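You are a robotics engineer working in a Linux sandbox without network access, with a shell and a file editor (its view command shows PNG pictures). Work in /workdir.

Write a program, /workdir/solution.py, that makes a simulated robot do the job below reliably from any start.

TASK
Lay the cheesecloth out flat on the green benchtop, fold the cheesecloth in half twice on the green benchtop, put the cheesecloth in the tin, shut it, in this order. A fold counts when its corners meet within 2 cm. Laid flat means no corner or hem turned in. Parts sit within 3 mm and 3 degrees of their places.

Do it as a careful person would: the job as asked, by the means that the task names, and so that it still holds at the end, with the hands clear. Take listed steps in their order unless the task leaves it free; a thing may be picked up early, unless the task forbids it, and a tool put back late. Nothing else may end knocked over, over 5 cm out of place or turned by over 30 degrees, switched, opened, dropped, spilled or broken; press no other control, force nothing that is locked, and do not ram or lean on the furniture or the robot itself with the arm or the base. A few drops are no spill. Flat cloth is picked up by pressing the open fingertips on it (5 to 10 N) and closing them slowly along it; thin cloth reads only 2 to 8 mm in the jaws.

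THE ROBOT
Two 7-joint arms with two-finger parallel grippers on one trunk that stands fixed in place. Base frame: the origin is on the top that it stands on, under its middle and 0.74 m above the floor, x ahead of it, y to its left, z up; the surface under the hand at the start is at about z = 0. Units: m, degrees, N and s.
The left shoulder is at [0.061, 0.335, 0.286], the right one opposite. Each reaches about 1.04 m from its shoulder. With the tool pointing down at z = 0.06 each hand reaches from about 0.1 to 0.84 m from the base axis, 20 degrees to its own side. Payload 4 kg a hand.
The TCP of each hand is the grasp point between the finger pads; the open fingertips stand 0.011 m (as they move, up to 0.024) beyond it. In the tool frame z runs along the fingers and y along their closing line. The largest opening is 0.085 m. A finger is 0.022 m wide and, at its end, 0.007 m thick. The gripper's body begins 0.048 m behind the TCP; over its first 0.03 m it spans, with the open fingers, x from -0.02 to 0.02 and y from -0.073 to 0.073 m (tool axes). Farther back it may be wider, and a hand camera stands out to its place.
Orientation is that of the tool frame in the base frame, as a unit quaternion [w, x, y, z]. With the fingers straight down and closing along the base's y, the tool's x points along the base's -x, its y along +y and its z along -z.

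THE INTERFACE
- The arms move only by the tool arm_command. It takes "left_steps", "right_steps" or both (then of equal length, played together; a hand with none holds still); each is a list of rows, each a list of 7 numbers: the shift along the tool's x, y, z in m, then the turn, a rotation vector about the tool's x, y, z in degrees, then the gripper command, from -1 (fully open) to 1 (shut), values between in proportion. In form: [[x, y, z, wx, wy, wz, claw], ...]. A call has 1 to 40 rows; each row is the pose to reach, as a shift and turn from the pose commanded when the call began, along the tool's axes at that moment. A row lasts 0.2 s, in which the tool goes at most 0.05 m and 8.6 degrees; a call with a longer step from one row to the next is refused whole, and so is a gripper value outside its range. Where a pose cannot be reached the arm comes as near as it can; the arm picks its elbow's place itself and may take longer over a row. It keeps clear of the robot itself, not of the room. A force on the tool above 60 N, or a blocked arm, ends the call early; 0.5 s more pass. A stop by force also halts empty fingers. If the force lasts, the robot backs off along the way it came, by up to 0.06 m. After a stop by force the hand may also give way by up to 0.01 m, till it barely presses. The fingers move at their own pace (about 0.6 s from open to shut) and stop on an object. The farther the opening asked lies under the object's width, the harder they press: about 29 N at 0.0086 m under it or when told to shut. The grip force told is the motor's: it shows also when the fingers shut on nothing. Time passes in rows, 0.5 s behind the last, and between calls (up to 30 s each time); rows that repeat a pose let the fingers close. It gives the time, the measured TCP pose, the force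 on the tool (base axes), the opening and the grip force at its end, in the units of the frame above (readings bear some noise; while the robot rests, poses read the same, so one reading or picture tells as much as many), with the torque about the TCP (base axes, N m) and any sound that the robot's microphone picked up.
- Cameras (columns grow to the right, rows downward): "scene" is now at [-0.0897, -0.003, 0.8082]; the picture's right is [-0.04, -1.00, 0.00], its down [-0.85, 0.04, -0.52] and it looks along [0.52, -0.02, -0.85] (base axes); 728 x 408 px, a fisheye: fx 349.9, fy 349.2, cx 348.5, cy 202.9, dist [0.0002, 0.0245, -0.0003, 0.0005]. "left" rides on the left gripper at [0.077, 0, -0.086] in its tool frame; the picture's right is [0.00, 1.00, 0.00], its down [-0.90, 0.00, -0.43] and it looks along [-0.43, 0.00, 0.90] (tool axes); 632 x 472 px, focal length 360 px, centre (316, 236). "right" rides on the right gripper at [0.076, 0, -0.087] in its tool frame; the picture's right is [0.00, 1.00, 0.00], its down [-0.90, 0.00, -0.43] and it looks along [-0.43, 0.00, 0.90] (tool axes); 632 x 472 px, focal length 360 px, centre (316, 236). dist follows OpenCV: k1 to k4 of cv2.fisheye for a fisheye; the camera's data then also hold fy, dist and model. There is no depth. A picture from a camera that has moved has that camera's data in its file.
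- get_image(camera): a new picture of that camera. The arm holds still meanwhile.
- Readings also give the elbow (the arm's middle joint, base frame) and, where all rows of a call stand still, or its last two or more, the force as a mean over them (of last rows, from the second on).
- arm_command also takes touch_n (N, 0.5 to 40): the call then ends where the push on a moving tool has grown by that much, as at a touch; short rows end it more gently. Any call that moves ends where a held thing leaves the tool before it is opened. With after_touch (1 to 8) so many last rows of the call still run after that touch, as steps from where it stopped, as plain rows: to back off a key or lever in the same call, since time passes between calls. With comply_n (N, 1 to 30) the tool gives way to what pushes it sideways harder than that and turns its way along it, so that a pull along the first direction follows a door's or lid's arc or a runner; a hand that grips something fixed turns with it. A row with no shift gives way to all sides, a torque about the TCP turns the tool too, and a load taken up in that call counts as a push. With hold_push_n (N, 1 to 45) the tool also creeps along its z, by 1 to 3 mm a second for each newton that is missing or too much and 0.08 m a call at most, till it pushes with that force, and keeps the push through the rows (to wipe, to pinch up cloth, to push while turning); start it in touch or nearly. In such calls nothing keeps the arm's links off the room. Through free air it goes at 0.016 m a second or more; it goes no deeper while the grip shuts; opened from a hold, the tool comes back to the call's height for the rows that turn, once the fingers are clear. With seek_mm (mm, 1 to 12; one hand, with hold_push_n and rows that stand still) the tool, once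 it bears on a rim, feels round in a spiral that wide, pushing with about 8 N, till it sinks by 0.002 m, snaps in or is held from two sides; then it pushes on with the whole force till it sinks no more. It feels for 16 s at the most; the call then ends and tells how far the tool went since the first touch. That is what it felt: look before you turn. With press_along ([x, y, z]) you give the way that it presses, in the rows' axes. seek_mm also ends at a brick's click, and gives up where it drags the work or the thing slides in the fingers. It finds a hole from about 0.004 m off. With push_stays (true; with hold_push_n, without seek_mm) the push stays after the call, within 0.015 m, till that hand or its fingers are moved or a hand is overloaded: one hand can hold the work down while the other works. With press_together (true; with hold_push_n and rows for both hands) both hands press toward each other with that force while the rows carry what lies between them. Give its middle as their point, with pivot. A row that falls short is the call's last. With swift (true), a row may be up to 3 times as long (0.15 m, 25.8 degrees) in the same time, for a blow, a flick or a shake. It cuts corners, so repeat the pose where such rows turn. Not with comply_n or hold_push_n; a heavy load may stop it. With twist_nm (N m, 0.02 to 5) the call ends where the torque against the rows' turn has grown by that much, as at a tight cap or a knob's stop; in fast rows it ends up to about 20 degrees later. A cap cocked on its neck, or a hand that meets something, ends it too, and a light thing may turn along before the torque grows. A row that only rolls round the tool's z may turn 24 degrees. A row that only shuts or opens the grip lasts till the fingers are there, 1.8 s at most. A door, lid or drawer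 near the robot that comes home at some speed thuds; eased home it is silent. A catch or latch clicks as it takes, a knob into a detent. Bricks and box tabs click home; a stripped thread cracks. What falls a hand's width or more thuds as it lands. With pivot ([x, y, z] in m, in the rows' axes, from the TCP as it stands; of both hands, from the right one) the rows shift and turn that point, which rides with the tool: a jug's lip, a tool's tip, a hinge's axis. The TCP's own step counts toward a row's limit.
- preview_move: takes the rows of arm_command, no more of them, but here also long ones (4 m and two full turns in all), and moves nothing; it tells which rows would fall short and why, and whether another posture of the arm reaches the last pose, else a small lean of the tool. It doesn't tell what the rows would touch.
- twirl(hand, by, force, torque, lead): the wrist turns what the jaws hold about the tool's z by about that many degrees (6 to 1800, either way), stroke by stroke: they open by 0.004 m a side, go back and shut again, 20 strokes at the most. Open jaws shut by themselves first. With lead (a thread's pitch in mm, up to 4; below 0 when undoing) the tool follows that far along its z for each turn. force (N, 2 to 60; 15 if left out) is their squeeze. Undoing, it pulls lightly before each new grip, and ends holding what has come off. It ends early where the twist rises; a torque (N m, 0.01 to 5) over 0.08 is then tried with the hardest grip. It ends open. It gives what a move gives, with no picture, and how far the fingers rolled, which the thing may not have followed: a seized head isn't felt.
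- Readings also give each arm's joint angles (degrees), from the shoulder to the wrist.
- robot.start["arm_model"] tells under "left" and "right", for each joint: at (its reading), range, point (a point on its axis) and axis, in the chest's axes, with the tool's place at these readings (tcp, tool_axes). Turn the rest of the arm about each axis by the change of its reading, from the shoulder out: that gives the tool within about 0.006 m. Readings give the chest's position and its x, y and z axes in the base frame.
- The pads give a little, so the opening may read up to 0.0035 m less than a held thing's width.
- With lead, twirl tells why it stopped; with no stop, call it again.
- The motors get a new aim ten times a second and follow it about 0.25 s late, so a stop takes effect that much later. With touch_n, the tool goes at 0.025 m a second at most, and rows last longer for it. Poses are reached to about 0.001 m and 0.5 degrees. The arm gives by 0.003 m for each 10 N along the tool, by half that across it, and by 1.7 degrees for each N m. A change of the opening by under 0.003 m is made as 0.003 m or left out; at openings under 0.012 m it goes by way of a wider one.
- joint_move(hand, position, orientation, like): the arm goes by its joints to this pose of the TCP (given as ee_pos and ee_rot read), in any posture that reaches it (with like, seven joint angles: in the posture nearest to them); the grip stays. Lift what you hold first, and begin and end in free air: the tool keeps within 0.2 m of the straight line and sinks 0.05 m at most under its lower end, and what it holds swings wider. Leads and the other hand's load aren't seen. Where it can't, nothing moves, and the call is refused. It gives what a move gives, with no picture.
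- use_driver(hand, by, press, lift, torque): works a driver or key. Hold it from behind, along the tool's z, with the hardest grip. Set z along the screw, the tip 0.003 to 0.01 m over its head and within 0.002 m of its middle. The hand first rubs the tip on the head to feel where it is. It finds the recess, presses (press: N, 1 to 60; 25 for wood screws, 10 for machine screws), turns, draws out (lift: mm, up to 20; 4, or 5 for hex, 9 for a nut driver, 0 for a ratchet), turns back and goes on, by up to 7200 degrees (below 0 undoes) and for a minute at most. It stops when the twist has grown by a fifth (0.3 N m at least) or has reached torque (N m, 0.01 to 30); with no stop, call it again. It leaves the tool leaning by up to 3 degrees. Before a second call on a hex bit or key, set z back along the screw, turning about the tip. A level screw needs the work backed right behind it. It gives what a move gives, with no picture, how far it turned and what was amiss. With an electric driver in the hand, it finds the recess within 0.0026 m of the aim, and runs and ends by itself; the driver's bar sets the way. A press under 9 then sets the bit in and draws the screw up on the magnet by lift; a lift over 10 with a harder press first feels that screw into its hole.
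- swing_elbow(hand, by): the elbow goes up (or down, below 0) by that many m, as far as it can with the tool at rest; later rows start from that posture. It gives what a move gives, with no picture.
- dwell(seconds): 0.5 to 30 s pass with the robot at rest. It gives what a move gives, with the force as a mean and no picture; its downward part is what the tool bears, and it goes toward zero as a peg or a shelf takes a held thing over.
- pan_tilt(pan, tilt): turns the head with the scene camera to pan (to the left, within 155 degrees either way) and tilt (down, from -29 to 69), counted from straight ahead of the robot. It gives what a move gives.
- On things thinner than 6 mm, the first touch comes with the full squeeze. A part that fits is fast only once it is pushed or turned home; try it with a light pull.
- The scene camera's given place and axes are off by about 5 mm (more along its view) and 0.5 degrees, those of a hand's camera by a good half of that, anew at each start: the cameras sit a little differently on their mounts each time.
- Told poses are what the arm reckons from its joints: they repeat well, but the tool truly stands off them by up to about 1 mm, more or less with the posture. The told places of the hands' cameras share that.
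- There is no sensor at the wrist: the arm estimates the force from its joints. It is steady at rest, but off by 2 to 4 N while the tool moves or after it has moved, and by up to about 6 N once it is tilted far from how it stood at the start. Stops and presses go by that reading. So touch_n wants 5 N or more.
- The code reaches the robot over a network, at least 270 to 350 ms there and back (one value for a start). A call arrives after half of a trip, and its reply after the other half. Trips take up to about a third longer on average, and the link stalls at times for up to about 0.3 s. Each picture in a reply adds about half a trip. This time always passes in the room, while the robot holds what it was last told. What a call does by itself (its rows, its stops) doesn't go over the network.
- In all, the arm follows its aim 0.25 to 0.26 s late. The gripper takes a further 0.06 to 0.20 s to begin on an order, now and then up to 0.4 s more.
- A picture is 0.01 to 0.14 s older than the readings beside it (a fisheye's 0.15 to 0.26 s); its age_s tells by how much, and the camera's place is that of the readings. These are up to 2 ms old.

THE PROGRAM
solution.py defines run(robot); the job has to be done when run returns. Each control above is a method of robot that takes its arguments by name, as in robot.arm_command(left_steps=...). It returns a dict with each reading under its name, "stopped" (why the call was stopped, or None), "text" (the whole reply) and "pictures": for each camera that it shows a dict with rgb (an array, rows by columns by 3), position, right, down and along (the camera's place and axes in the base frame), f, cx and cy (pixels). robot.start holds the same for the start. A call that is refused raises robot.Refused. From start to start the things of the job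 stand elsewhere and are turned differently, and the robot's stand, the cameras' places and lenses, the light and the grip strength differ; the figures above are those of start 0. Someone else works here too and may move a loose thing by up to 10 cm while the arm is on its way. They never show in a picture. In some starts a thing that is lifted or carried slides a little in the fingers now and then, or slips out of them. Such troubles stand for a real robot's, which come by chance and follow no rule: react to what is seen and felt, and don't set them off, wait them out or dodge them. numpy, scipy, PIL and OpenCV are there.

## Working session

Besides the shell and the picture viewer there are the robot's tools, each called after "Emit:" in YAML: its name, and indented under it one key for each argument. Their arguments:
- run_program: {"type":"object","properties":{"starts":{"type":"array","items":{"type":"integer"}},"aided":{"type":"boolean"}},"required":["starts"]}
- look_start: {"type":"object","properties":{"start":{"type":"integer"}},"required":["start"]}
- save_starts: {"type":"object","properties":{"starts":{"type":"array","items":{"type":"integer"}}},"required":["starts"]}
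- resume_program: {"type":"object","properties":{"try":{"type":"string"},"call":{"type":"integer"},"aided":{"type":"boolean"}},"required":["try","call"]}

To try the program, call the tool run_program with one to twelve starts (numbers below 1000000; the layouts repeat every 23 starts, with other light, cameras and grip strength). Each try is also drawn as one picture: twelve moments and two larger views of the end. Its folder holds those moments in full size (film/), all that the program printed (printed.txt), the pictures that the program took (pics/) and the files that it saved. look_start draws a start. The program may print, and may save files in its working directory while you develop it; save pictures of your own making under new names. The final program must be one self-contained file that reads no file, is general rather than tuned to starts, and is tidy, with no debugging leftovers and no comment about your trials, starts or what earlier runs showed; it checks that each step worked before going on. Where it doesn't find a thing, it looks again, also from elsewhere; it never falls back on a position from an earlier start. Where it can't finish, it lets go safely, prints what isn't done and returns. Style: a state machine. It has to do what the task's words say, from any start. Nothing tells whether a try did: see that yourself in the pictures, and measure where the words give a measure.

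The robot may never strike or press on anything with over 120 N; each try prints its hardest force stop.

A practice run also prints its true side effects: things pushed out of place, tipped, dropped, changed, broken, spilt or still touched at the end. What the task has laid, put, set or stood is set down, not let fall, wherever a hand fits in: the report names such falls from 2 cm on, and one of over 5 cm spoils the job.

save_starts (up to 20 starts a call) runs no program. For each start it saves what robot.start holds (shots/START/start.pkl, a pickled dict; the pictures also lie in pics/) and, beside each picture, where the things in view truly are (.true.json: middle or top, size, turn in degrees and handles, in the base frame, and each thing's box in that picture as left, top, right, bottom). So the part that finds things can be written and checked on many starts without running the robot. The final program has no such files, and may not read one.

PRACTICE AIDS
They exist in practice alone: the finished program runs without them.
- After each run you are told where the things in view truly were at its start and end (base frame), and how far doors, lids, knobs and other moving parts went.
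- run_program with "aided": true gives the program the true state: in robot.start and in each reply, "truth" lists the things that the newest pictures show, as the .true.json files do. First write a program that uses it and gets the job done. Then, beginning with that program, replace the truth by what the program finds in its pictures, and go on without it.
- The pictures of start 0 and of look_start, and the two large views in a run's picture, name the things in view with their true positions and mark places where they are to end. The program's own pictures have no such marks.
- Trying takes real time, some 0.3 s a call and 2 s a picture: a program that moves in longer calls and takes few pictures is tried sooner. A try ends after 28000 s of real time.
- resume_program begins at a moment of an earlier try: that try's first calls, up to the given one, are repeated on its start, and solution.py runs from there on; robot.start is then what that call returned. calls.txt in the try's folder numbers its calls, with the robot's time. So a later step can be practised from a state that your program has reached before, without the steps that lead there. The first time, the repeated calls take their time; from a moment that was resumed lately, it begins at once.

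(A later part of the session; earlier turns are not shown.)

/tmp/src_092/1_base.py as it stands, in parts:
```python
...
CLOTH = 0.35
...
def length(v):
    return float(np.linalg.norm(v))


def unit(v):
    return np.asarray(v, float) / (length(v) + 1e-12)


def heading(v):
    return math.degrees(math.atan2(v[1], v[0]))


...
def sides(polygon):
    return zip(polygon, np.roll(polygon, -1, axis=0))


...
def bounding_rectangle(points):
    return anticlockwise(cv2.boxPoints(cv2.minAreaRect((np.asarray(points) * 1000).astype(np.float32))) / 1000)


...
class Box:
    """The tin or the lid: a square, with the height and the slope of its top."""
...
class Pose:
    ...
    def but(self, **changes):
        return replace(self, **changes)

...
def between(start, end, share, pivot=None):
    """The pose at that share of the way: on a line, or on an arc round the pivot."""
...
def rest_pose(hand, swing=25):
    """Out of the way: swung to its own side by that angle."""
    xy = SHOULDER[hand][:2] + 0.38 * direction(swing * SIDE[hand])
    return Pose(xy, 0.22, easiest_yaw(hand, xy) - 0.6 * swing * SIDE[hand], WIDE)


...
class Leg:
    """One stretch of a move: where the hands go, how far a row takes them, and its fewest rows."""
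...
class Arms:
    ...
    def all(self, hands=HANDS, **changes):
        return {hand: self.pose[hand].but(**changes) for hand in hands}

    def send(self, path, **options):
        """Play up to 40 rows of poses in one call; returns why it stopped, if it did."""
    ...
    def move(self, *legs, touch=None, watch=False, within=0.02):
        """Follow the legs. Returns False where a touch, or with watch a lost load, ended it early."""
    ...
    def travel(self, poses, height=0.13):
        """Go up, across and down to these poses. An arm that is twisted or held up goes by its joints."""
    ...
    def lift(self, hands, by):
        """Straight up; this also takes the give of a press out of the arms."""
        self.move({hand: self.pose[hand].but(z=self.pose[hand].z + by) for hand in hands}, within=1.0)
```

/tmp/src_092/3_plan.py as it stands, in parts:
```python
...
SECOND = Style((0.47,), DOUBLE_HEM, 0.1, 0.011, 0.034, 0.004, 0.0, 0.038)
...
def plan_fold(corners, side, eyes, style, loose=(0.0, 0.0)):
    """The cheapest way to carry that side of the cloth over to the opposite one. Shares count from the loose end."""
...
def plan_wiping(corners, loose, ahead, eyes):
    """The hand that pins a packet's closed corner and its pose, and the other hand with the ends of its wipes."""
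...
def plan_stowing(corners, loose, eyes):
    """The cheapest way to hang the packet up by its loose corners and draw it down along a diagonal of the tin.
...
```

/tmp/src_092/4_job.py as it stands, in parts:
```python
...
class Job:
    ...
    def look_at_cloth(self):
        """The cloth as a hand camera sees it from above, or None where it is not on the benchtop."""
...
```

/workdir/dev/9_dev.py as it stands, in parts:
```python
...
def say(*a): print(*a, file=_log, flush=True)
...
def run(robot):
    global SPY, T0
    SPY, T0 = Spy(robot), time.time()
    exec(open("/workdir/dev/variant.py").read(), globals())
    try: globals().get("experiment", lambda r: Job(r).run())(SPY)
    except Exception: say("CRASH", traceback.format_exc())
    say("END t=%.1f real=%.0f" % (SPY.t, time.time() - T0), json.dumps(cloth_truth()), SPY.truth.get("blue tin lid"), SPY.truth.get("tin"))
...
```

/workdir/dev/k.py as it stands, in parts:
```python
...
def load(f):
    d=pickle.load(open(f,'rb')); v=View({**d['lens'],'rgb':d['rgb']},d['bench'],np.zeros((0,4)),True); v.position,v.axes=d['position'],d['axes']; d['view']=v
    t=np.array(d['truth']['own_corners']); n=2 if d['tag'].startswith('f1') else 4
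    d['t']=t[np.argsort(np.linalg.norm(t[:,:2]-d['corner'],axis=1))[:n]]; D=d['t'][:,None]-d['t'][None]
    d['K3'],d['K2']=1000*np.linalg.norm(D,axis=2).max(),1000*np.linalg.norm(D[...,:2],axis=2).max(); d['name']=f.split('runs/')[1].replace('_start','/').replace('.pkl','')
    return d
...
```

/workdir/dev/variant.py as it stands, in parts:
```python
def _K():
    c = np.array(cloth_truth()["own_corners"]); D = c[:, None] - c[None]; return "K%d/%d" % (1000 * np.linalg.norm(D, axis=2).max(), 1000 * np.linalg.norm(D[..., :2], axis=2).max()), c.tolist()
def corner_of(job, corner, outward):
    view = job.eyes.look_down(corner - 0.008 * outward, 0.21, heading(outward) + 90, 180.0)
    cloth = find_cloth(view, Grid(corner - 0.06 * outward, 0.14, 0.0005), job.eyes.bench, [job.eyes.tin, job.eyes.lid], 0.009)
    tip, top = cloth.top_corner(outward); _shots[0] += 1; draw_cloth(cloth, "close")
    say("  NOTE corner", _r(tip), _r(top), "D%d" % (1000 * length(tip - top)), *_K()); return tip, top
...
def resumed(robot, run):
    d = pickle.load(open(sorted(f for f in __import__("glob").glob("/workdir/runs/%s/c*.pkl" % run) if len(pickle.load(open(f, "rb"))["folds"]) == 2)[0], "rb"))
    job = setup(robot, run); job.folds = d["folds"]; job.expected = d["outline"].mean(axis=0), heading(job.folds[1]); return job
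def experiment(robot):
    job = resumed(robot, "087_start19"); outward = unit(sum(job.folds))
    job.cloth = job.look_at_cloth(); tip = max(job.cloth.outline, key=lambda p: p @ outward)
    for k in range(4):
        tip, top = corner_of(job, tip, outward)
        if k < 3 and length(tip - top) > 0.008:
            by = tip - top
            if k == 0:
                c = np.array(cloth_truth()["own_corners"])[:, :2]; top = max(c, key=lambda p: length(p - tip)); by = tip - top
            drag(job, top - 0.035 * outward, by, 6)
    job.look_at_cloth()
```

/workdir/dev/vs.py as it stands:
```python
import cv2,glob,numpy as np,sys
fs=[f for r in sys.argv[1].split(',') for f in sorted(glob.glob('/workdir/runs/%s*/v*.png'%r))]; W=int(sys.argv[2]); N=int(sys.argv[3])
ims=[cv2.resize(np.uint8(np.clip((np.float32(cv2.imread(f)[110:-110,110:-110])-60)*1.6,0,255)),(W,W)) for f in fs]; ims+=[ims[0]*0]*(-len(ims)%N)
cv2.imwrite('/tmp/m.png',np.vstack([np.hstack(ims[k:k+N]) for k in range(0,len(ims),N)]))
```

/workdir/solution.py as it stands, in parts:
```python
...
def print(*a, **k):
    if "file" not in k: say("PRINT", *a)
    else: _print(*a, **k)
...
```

Emit:
resume_program:
  try: "087_start19"
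  call: 86
  aided: true

```text
start 19: the program ran to its end; ended at 302 s after 36 calls; force stops 0; side effects: none; picture: runs/093_start19/film.png
truly, at the start (base frame, m): cheesecloth middle [0.406, -0.018, 0.02], its own corners [[0.323, -0.079, 0.001], [0.369, 0.035, 0.001], [0.383, 0.098, 0.041], [0.464, -0.122, 0.002]], 27% lying open; green benchtop top [0.28, -0.05, 0.0], turned -90.0 degrees; cloth tin top [0.471, 0.386, 0.004], turned -83.0 degrees; tin middle [0.471, 0.386, 0.023], turned -83.0 degrees; blue tin lid middle [0.35, -0.439, 0.022], turned -59.0 degrees
truly, at the end (base frame, m): cheesecloth middle [0.302, -0.244, 0.007], its own corners [[0.263, -0.354, 0.001], [0.244, -0.334, 0.013], [0.265, -0.345, 0.027], [0.269, -0.348, 0.003]], 24% lying open; green benchtop top [0.28, -0.05, 0.0], turned -90.0 degrees; cloth tin top [0.471, 0.386, 0.004], turned -83.0 degrees; tin middle [0.471, 0.386, 0.023], turned -83.0 degrees; blue tin lid middle [0.35, -0.439, 0.022], turned -59.0 degrees
```

```bash
cd /workdir; grep -E "NOTE|CRASH|PRINT|hold_push|Error" runs/093*/log.txt | cut -c1-230; python3 dev/vs.py 093 300 6
```

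```text
  NOTE corner [0.223, -0.202] [0.231, -0.145] D57 K39/39 [[0.225, -0.191, 0.001], [0.225, -0.163, 0.013], [0.223, -0.202, 0.013], [0.231, -0.188, 0.003]]
  NOTE drag left 0.0 [-0.002, -0.039] 6
    #9 t=242.2 rows=5 {'hold_push_n': 6}  ('l', [0.251, -0.14, 0.029], [-0.0, 2.0, 6.0], 0.0137, [56, 48, -19])
    #10 t=244.6 rows=8 {'hold_push_n': 6}  ('l', [0.25, -0.178, 0.029], [0.0, 2.0, 6.0], 0.0137, [58, 52, -20])
  NOTE corner [0.226, -0.243] [0.228, -0.178] D65 K40/40 [[0.227, -0.231, 0.001], [0.224, -0.202, 0.013], [0.226, -0.242, 0.013], [0.233, -0.227, 0.003]]
  NOTE drag left 0.0 [-0.002, -0.065] 6
    #18 t=262.3 rows=5 {'hold_push_n': 6}  ('l', [0.255, -0.155, 0.029], [0.0, 2.0, 6.0], 0.0137, [56, 49, -20])
    #19 t=265.9 rows=14 {'hold_push_n': 6}  ('l', [0.254, -0.22, 0.029], [2.0, 2.0, 6.0], 0.0137, [60, 55, -20])
  NOTE corner [0.233, -0.309] [0.226, -0.241] D68 K39/39 [[0.233, -0.297, 0.001], [0.226, -0.268, 0.013], [0.233, -0.307, 0.013], [0.239, -0.292, 0.003]]
  NOTE drag left 0.0 [0.007, -0.068] 6
    #27 t=283.5 rows=5 {'hold_push_n': 6}  ('l', [0.252, -0.218, 0.029], [-0.0, 2.0, 6.0], 0.0141, [61, 55, -19])
    #28 t=287.1 rows=14 {'hold_push_n': 6}  ('l', [0.26, -0.286, 0.029], [0.0, 4.0, 7.0], 0.0141, [64, 63, -19])
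  NOTE corner [0.245, -0.336] [0.245, -0.33] D6 K30/28 [[0.263, -0.354, 0.001], [0.244, -0.334, 0.013], [0.265, -0.345, 0.027], [0.269, -0.348, 0.003]]
```

View /tmp/m.png

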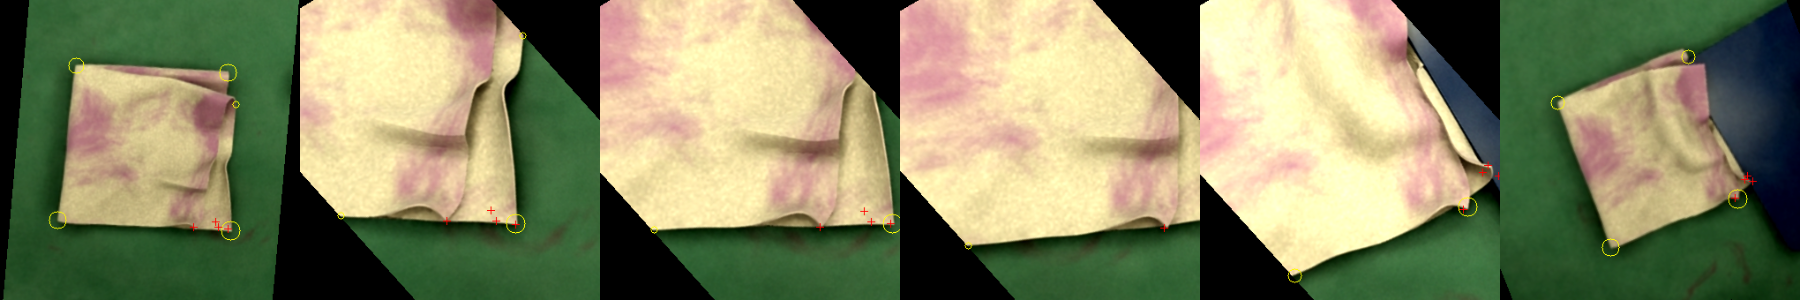

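```bash
cd /workdir; python3 - <<'E'
s=open('/workdir/dev/variant.py').read()
s=s[:s.index('def experiment')]+'''
def wipe(job, pin_push=18, push=5, gap=0.014):
    arms, plan = job.arms, plan_wiping(job.corners, *job.folds, job.eyes)
    if plan is None: say("  NOTE no plan"); return
    pinning, pin, wiping, wipes = plan; pin = pin.but(gap=gap); say("  NOTE plan", pinning, pin, wipes)
    arms.travel({wiping: rest_pose(wiping)})
    arms.travel({pinning: pin.but(z=0.04), wiping: wipes[0][1].but(z=0.07, gap=gap)})
    arms.move(Leg({pinning: pin.but(z=pin.z + 0.005)}, 0.015))
    arms.send([arms.all([pinning])] * 5, hold_push_n=pin_push)
    for start, end in wipes:
        start, end = start.but(gap=gap), end.but(gap=gap)
        arms.move({wiping: start.but(z=0.045)}, Leg({wiping: start.but(z=start.z + 0.002)}, 0.015))
        arms.send([arms.all([wiping])] * 4, hold_push_n=push); z = arms.pose[wiping].z
        n = math.ceil(length(end.xy - start.xy) / 0.008)
        arms.send([{wiping: between(start, end, k / n).but(z=z + (end.z - start.z) * k / n)} for k in range(1, n + 1)], hold_push_n=push)
        arms.lift([wiping], 0.04); say("  NOTE wiped", *_K())
    arms.lift([pinning], 0.05)
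def experiment(robot):
    job = resumed(robot, "087_start19"); outward = unit(sum(job.folds))
    for k in range(3):
        job.cloth = job.look_at_cloth(); job.corners = bounding_rectangle(job.cloth.outline); tip = max(job.cloth.outline, key=lambda p: p @ outward)
        tip, top = corner_of(job, tip, outward)
        if k < 2: wipe(job)
'''
open('/workdir/dev/variant.py','w').write(s)
E
```

```text
(no output)
```

Emit:
resume_program:
  try: "087_start19"
  call: 86
  aided: true

```text
start 19: the program ran to its end; ended at 298 s after 32 calls; force stops 0; side effects: none; picture: runs/094_start19/film.png
truly, at the start (base frame, m): cheesecloth middle [0.406, -0.018, 0.02], its own corners [[0.323, -0.079, 0.001], [0.369, 0.035, 0.001], [0.383, 0.098, 0.041], [0.464, -0.122, 0.002]], 27% lying open; green benchtop top [0.28, -0.05, 0.0], turned -90.0 degrees; cloth tin top [0.471, 0.386, 0.004], turned -83.0 degrees; tin middle [0.471, 0.386, 0.023], turned -83.0 degrees; blue tin lid middle [0.35, -0.439, 0.022], turned -59.0 degrees
truly, at the end (base frame, m): cheesecloth middle [0.231, -0.242, 0.005], its own corners [[0.158, -0.336, 0.001], [0.153, -0.308, 0.013], [0.157, -0.347, 0.013], [0.163, -0.331, 0.003]], 27% lying open; green benchtop top [0.28, -0.05, 0.0], turned -90.0 degrees; cloth tin top [0.471, 0.386, 0.004], turned -83.0 degrees; tin middle [0.471, 0.386, 0.023], turned -83.0 degrees; blue tin lid middle [0.35, -0.439, 0.022], turned -59.0 degrees
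```

```bash
cd /workdir; grep -E "NOTE|CRASH|PRINT|hold_push|Error" runs/094*/log.txt | cut -c1-230; python3 dev/vs.py 094 300 6
```

```text
  NOTE corner [0.223, -0.203] [0.23, -0.145] D58 K39/39 [[0.225, -0.191, 0.001], [0.225, -0.163, 0.013], [0.223, -0.202, 0.013], [0.231, -0.188, 0.003]]
  NOTE plan left Pose(xy=array([ 0.39242069, -0.03480476]), z=0.0038, yaw=np.float64(-120.65165267166662), gap=0.014, lean=array([ 6.11780611, 10.32339326])) [(Pose(xy=array([ 0.37569875, -0.13530342]), z=0.0093, yaw=np.float64(-3
    #9 t=244.8 rows=5 {'hold_push_n': 18}  ('l', [0.397, -0.035, 0.026], [2.0, 2.0, 16.0], 0.0133, [57, 47, 26])
    #11 t=248.5 rows=4 {'hold_push_n': 5}  ('r', [0.378, -0.143, 0.031], [-0.0, -1.0, 5.0], 0.0141, [-10, 43, -31])
    #12 t=251.4 rows=11 {'hold_push_n': 5}  ('r', [0.363, -0.214, 0.027], [1.0, 4.0, 6.0], 0.0133, [18, 33, -3])
  NOTE wiped K39/39 [[0.199, -0.237, 0.001], [0.205, -0.209, 0.013], [0.195, -0.247, 0.012], [0.206, -0.235, 0.003]]
    #15 t=256.1 rows=4 {'hold_push_n': 5}  ('r', [0.302, -0.135, 0.031], [0.0, -2.0, 3.0], 0.0133, [-6, 40, -31])
    #16 t=259.7 rows=14 {'hold_push_n': 5}  ('r', [0.229, -0.203, 0.025], [2.0, 0.0, 2.0], 0.0144, [1, 38, -18])
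  NOTE wiped K39/39 [[0.158, -0.336, 0.001], [0.153, -0.308, 0.013], [0.157, -0.347, 0.013], [0.163, -0.331, 0.003]]
  NOTE corner [0.156, -0.345] [0.154, -0.283] D61 K39/39 [[0.158, -0.336, 0.001], [0.153, -0.308, 0.013], [0.157, -0.347, 0.013], [0.163, -0.331, 0.003]]
  NOTE no plan
  NOTE corner [0.156, -0.345] [0.152, -0.281] D64 K39/39 [[0.158, -0.336, 0.001], [0.153, -0.308, 0.013], [0.157, -0.347, 0.013], [0.163, -0.331, 0.003]]
```

View /tmp/m.png

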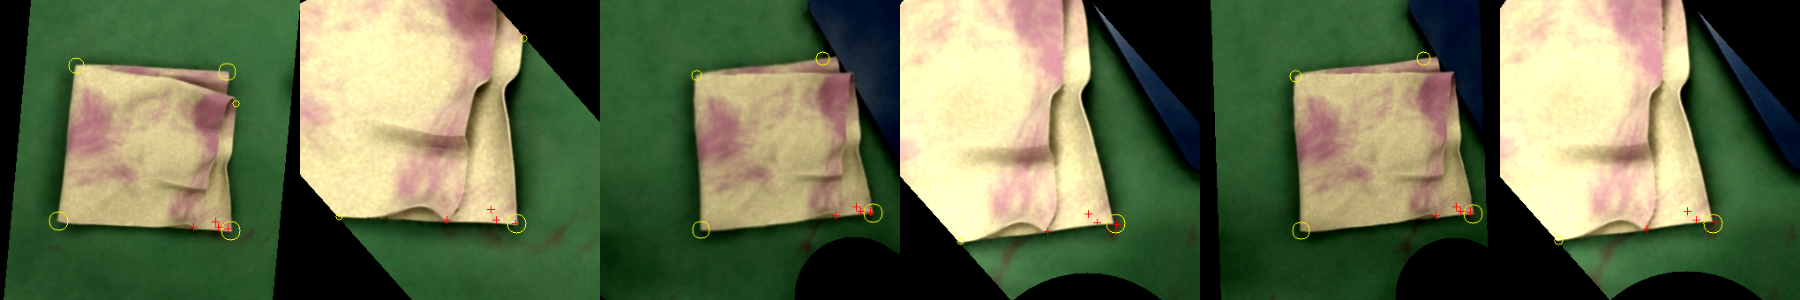

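```bash
cd /workdir; python3 - <<'E'
s=open('/workdir/dev/variant.py').read()
s=s.replace("hold_push_n=pin_push)","hold_push_n=pin_push, push_stays=True)").replace('say("  NOTE wiped", *_K())','say("  NOTE wiped", *_K(), arms.reading[pinning + "_force"], arms.reading[pinning + "_ee_pos"])')
s=s.replace("for k in range(3):\n        job.cloth","for k in range(2):\n        job.cloth").replace("if k < 2: wipe","if k < 1: wipe")
open('/workdir/dev/variant.py','w').write(s)
E
```

```text
(no output)
```

Emit:
resume_program:
  try: "087_start19"
  call: 86
  aided: true

```text
start 19: the program ran to its end; ended at 276 s after 25 calls; force stops 0; side effects: none; picture: runs/095_start19/film.png
truly, at the start (base frame, m): cheesecloth middle [0.406, -0.018, 0.02], its own corners [[0.323, -0.079, 0.001], [0.369, 0.035, 0.001], [0.383, 0.098, 0.041], [0.464, -0.122, 0.002]], 27% lying open; green benchtop top [0.28, -0.05, 0.0], turned -90.0 degrees; cloth tin top [0.471, 0.386, 0.004], turned -83.0 degrees; tin middle [0.471, 0.386, 0.023], turned -83.0 degrees; blue tin lid middle [0.35, -0.439, 0.022], turned -59.0 degrees
truly, at the end (base frame, m): cheesecloth middle [0.235, -0.234, 0.005], its own corners [[0.146, -0.313, 0.001], [0.147, -0.285, 0.013], [0.144, -0.324, 0.012], [0.153, -0.31, 0.003]], 27% lying open; green benchtop top [0.28, -0.05, 0.0], turned -90.0 degrees; cloth tin top [0.471, 0.386, 0.004], turned -83.0 degrees; tin middle [0.471, 0.386, 0.023], turned -83.0 degrees; blue tin lid middle [0.35, -0.439, 0.022], turned -59.0 degrees
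```

```bash
cd /workdir; grep -E "NOTE|CRASH|PRINT|hold_push|Error" runs/095*/log.txt | cut -c1-230; python3 dev/vs.py 095 300 4
```

```text
  NOTE corner [0.223, -0.202] [0.231, -0.145] D58 K39/39 [[0.225, -0.191, 0.001], [0.225, -0.163, 0.013], [0.223, -0.202, 0.013], [0.231, -0.188, 0.003]]
  NOTE plan left Pose(xy=array([ 0.39242069, -0.03480476]), z=0.0038, yaw=np.float64(-120.65165267166662), gap=0.014, lean=array([ 6.11780611, 10.32339326])) [(Pose(xy=array([ 0.37569875, -0.13530342]), z=0.0093, yaw=np.float64(-3
    #9 t=243.9 rows=5 {'hold_push_n': 18, 'push_stays': True}  ('l', [0.396, -0.034, 0.026], [0.0, 6.0, 17.0], 0.0144, [56, 47, 26])
    #11 t=247.5 rows=4 {'hold_push_n': 5}  ('r', [0.378, -0.142, 0.03], [0.0, -1.0, 4.0], 0.0144, [-10, 43, -31])
    #12 t=250.5 rows=11 {'hold_push_n': 5}  ('r', [0.363, -0.215, 0.027], [1.0, 4.0, 7.0], 0.0141, [19, 33, -2])
  NOTE wiped K39/39 [[0.201, -0.218, 0.001], [0.21, -0.19, 0.013], [0.195, -0.227, 0.012], [0.208, -0.216, 0.003]] [-0.3, 0.7, 18.5] [0.3946, -0.0362, 0.0263]
    #15 t=255.2 rows=4 {'hold_push_n': 5}  ('r', [0.301, -0.134, 0.032], [-0.0, -0.0, 4.0], 0.0141, [-6, 40, -32])
    #16 t=258.8 rows=14 {'hold_push_n': 5}  ('r', [0.23, -0.204, 0.025], [2.0, 1.0, 2.0], 0.0152, [-1, 38, -19])
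  NOTE wiped K39/39 [[0.146, -0.313, 0.001], [0.147, -0.285, 0.013], [0.144, -0.324, 0.012], [0.153, -0.31, 0.003]] [-0.4, 0.7, 18.7] [0.3946, -0.0362, 0.0263]
CRASH Traceback (most recent call last):
```

View /tmp/m.png

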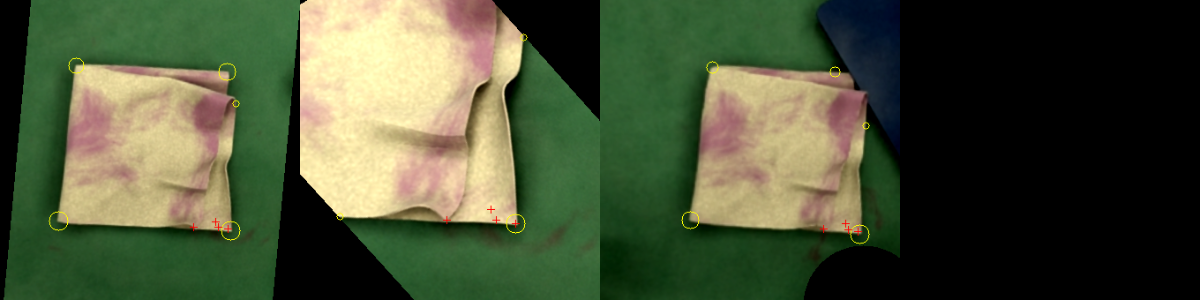

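```bash
cd /workdir; cat > /tmp/q.py <<'E'
import glob,json,numpy as np,cv2
def tr(l): return np.array(json.loads(l[l.index('{"own'):])['own_corners'])
cells=[]
for d in sorted(glob.glob('/workdir/runs/088_start*')):
    L=open(d+'/log.txt').read().split('\n'); n=0; fs=sorted(glob.glob(d+'/v*.png'))
    for i,l in enumerate(L):
        if l.startswith('  TRUE'): n+=1; last=tr(l) if 'own' in l else None
        if l.startswith('STATE fold_again'):
            seg=L[i+1:]; k=next((k for k,x in enumerate(seg) if x.startswith('STATE')),len(seg))
            if any(x.startswith('  RELEASED') for x in seg[:k]): continue
            op=[x.split()[1] for x in seg[:k] if x.startswith('  OPENING')]
            try: after=tr(next(x for x in seg if x.startswith('  TRUE')))
            except StopIteration: continue
            f=lambda c:np.round(1000*np.sort(np.linalg.norm(c[:,None]-c[None],axis=2),axis=1)[:,1])
            print(d[-8:],op,f(last),f(after),np.round(1000*np.linalg.norm(after-last,axis=1)))
            im=cv2.imread(fs[n]); im=cv2.resize(np.uint8(np.clip((np.float32(im[70:-70,70:-70])-60)*1.6,0,255)),(320,320)); cv2.putText(im,d[-8:]+str(op),(3,14),0,.45,(0,255,255),1); cells.append(im)
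cells+=[cells[0]*0]*(-len(cells)%5); cv2.imwrite('/tmp/m.png',np.vstack([np.hstack(cells[k:k+5]) for k in range(0,len(cells),5)]))
E
python3 /tmp/q.py; grep -A14 "STATE fold_again" runs/088_start34/log.txt | cut -c1-200 | head -16; sed -n '/^exec\|^stop_at/,$p' runs/088_start34/solution.py | head -5
```

```text
_start24 ['8.1'] [19.  9.  9. 19.] [19. 19. 19. 19.] [ 7. 17. 13.  7.]
_start24 ['3.1'] [16. 16. 16. 16.] [15. 12. 12. 15.] [11. 10. 13. 11.]
_start27 ['3.6'] [7. 2. 2. 7.] [7. 3. 3. 7.] [ 7.  9. 11.  8.]
_start29 ['3.1'] [22. 22.  9.  9.] [21. 21. 13. 13.] [ 1. 14.  9. 12.]
_start34 ['3.4'] [8. 9. 9. 8.] [ 8. 17. 17.  8.] [11. 28. 22. 10.]
_start34 ['4.2'] [5. 2. 2. 5.] [4. 9. 9. 4.] [12. 25. 18. 12.]
_start36 ['3.2'] [ 4. 31. 31.  4.] [ 4. 19. 19.  4.] [13.  2. 16. 14.]
_start43 ['4.1'] [5. 5. 7. 7.] [3. 3. 7. 7.] [14. 18.  7.  7.]
_start44 ['34.3'] [5. 5. 5. 5.] [5. 6. 6. 5.] [28. 29. 33. 29.]
_start44 ['12.0'] [5. 6. 6. 5.] [10.  6.  6. 10.] [14. 15. 15.  6.]
_start45 ['3.3'] [9. 7. 7. 9.] [ 9. 10. 10.  9.] [ 3.  9. 11.  5.]
STATE fold_again t=183.5 real=508
  PINCH [('left', [0.304, 0.161], -93, -183, [0.0, 2.0], 0.0, False)]
    #70 t=187.8 rows=8   ('l', [0.304, 0.197, 0.154], [-1.0, 0.0, -2.0], 0.0692, [40, 9, 16]) ('r', [0.404, -0.492, 0.245], [-1.0, -0.0, 0.0], 0.0851, [-31, 14, -7])
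    #71 t=189.2 rows=2   ('l', [0.306, 0.195, 0.089], [0.0, 2.0, -1.0], 0.0692, [36, 20, 12]) ('r', [0.404, -0.491, 0.244], [-1.0, 0.0, 1.0], 0.0851, [-32, 14, -7])
    #72 t=193.3 rows=2 {'touch_n': 14}  ('l', [0.306, 0.196, 0.025], [0.0, -1.0, 0.0], 0.0692, [28, 32, 2])
    #73 t=195.6 rows=5 {'hold_push_n': 22}  ('l', [0.306, 0.196, 0.016], [-0.0, 3.0, 20.0], 0.0726, [27, 34, 1])
    #74 t=198.3 rows=9 {'hold_push_n': 22}  ('l', [0.305, 0.165, 0.025], [0.0, 5.0, 18.0], 0.0042, [19, 33, -9])
    #75 t=199.7 rows=3   ('l', [0.304, 0.16, 0.038], [-1.0, 0.0, -2.0], 0.0034, [42, 30, 10])
  OPENING 3.4
    #76 t=200.8 rows=1   ('l', [0.304, 0.16, 0.033], [0.0, 0.0, -1.0], 0.0034, [42, 31, 10])
  UNPINCH {"own_corners": [[0.218, -0.122, 0.001], [0.255, 0.203, 0.005], [0.251, 0.212, 0.014], [0.211, -0.119, 0.002]], "lies_open": 0.45, "top_z": 0.041}
    #77 t=202.4 rows=4 {'hold_push_n': 8}  ('l', [0.304, 0.16, 0.026], [-0.0, 2.0, 8.0], 0.0034, [40, 32, 8])
    #78 t=205.1 rows=9 {'hold_push_n': 8}  ('l', [0.307, 0.188, 0.02], [-1.0, -2.0, 7.0], 0.0612, [32, 33, 5])
    #79 t=206.3 rows=2   ('l', [0.305, 0.19, 0.087], [1.0, 1.0, -1.0], 0.0604, [42, 20, 16])
  UNPINCHED {"own_corners": [[0.218, -0.122, 0.001], [0.259, 0.22, 0.001], [0.244, 0.227, 0.001], [0.211, -0.119, 0.002]], "lies_open": 0.47, "top_z": 0.031}
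--
```

View /tmp/m.png

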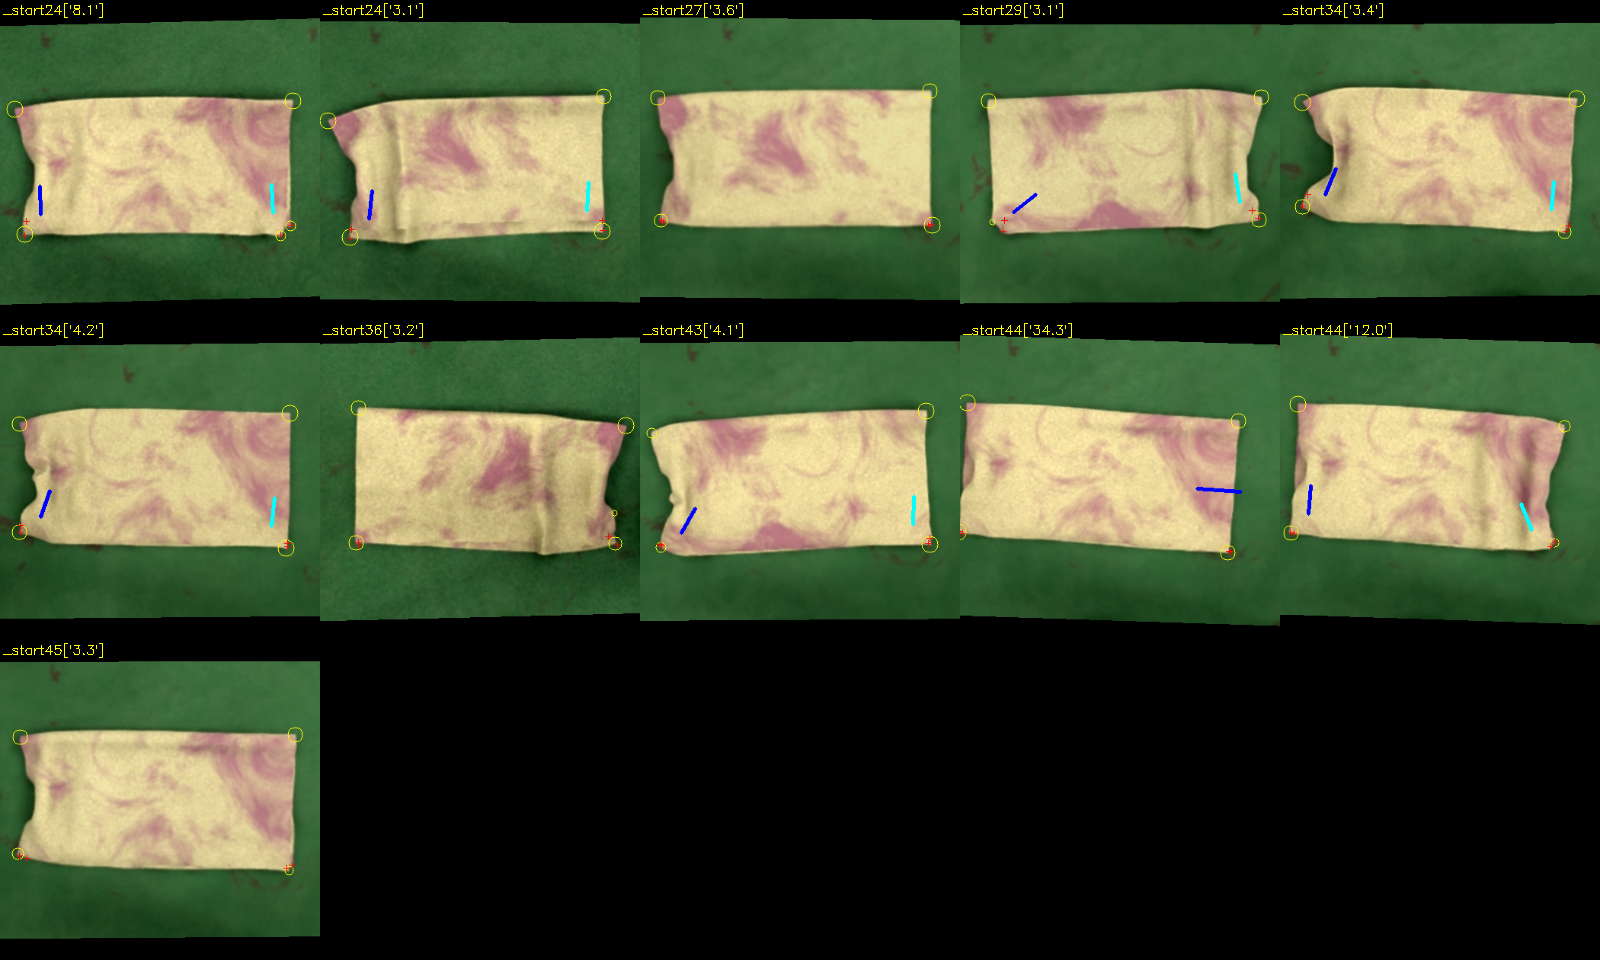

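```bash
cd /workdir; cat > /tmp/q.py <<'E'
import glob,pickle,sys,time,types
exec(''.join(open('/workdir/src/'+f).read() for f in ('1_base.py','2_see.py','3_plan.py')))
seen=set()
for f in sorted(glob.glob('/workdir/runs/08[678]_start*/c*.pkl')):
    d=pickle.load(open(f,'rb')); st=int(f.split('start')[1].split('/')[0])%23
    if len(d['folds'])!=1 or st in seen: continue
    seen.add(st)
    eyes=types.SimpleNamespace(bench=d['bench'],tin=Box(**d['tin']),lid=Box(**d['lid'])); c=bounding_rectangle(d['outline']); first=d['folds'][0]
    folds=[plan_fold(c,side,eyes,SECOND,first) for side,(a,b) in enumerate(sides(c)) if length(b-a)<0.75*CLOTH]
    print(st,np.round(c.mean(0),2),round(heading(first)),[(round(x.cost,2),list(x.pinches),round(plan_stowing(x.outline,first+x.across,eyes)[0],2)) for x in folds],'tin',np.round(eyes.tin.centre,2))
E
python3 /tmp/q.py
```

```text
0 [ 0.31 -0.09] -180 [(0.0, ['left'], 0.02), (0.0, ['left'], 0.07)] tin [0.35 0.32]
1 [ 0.32 -0.06] -180 [(0.0, ['left'], 0.08), (0.0, ['left'], 0.04)] tin [0.3  0.34]
10 [0.27 0.11] 139 [(0.01, ['left'], 0.04), (0.0, ['left'], inf)] tin [0.65 0.41]
11 [0.31 0.03] -180 [(0.0, ['left'], 0.42), (0.0, ['left'], 0.01)] tin [0.39 0.43]
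2 [0.32 0.08] 90 [(0.02, ['right'], 0.03), (0.0, ['right'], inf)] tin [0.26 0.54]
3 [0.29 0.13] 135 [(0.0, ['left'], 0.03), (0.0, ['left'], 0.8)] tin [0.63 0.4 ]
4 [ 0.32 -0.03] 180 [(0.0, ['left'], 0.08), (0.0, ['left'], 0.0)] tin [0.43 0.36]
5 [ 0.27 -0.06] 179 [(inf, [], 0.06), (0.0, ['left'], 0.29)] tin [0.34 0.31]
6 [ 0.33 -0.1 ] 179 [(0.0, ['left'], 0.01), (0.0, ['left'], 0.01)] tin [0.42 0.29]
7 [ 0.25 -0.03] 178 [(inf, [], 0.02), (0.03, ['right'], 0.11)] tin [0.31 0.31]
8 [0.29 0.1 ] 134 [(0.0, ['right'], 0.05), (0.0, ['left'], inf)] tin [0.65 0.33]
9 [ 0.31 -0.08] -180 [(0.0, ['left'], 0.02), (0.0, ['left'], 0.02)] tin [0.42 0.33]
12 [ 0.3  -0.06] -179 [(0.0, ['left'], 0.09), (0.0, ['left'], 0.05)] tin [0.29 0.37]
13 [0.3  0.08] -179 [(0.0, ['right'], 0.01), (inf, [], 0.03)] tin [ 0.35 -0.27]
14 [ 0.32 -0.07] -179 [(0.0, ['left'], 0.02), (inf, [], 0.07)] tin [0.33 0.34]
15 [ 0.32 -0.07] -179 [(0.0, ['left'], 0.03), (0.0, ['left'], 0.03)] tin [0.39 0.36]
16 [ 0.3  -0.04] -179 [(0.0, ['left'], 0.1), (0.0, ['left'], 0.01)] tin [0.44 0.36]
17 [ 0.32 -0.08] -179 [(0.0, ['left'], 0.02), (0.0, ['left'], 0.02)] tin [0.37 0.31]
18 [ 0.3  -0.03] 179 [(0.0, ['left'], 0.09), (0.0, ['left'], 0.0)] tin [0.37 0.34]
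19 [ 0.32 -0.02] 179 [(0.0, ['left'], 0.03), (0.0, ['left'], 0.01)] tin [0.47 0.38]
20 [ 0.33 -0.07] 180 [(0.0, ['left'], 0.01), (0.0, ['left'], 0.01)] tin [0.37 0.31]
21 [ 0.32 -0.06] 180 [(0.0, ['left'], 0.05), (0.0, ['left'], 0.04)] tin [0.37 0.35]
22 [ 0.31 -0.07] -180 [(0.0, ['left'], 0.01), (0.0, ['left'], 0.01)] tin [0.4  0.31]
```

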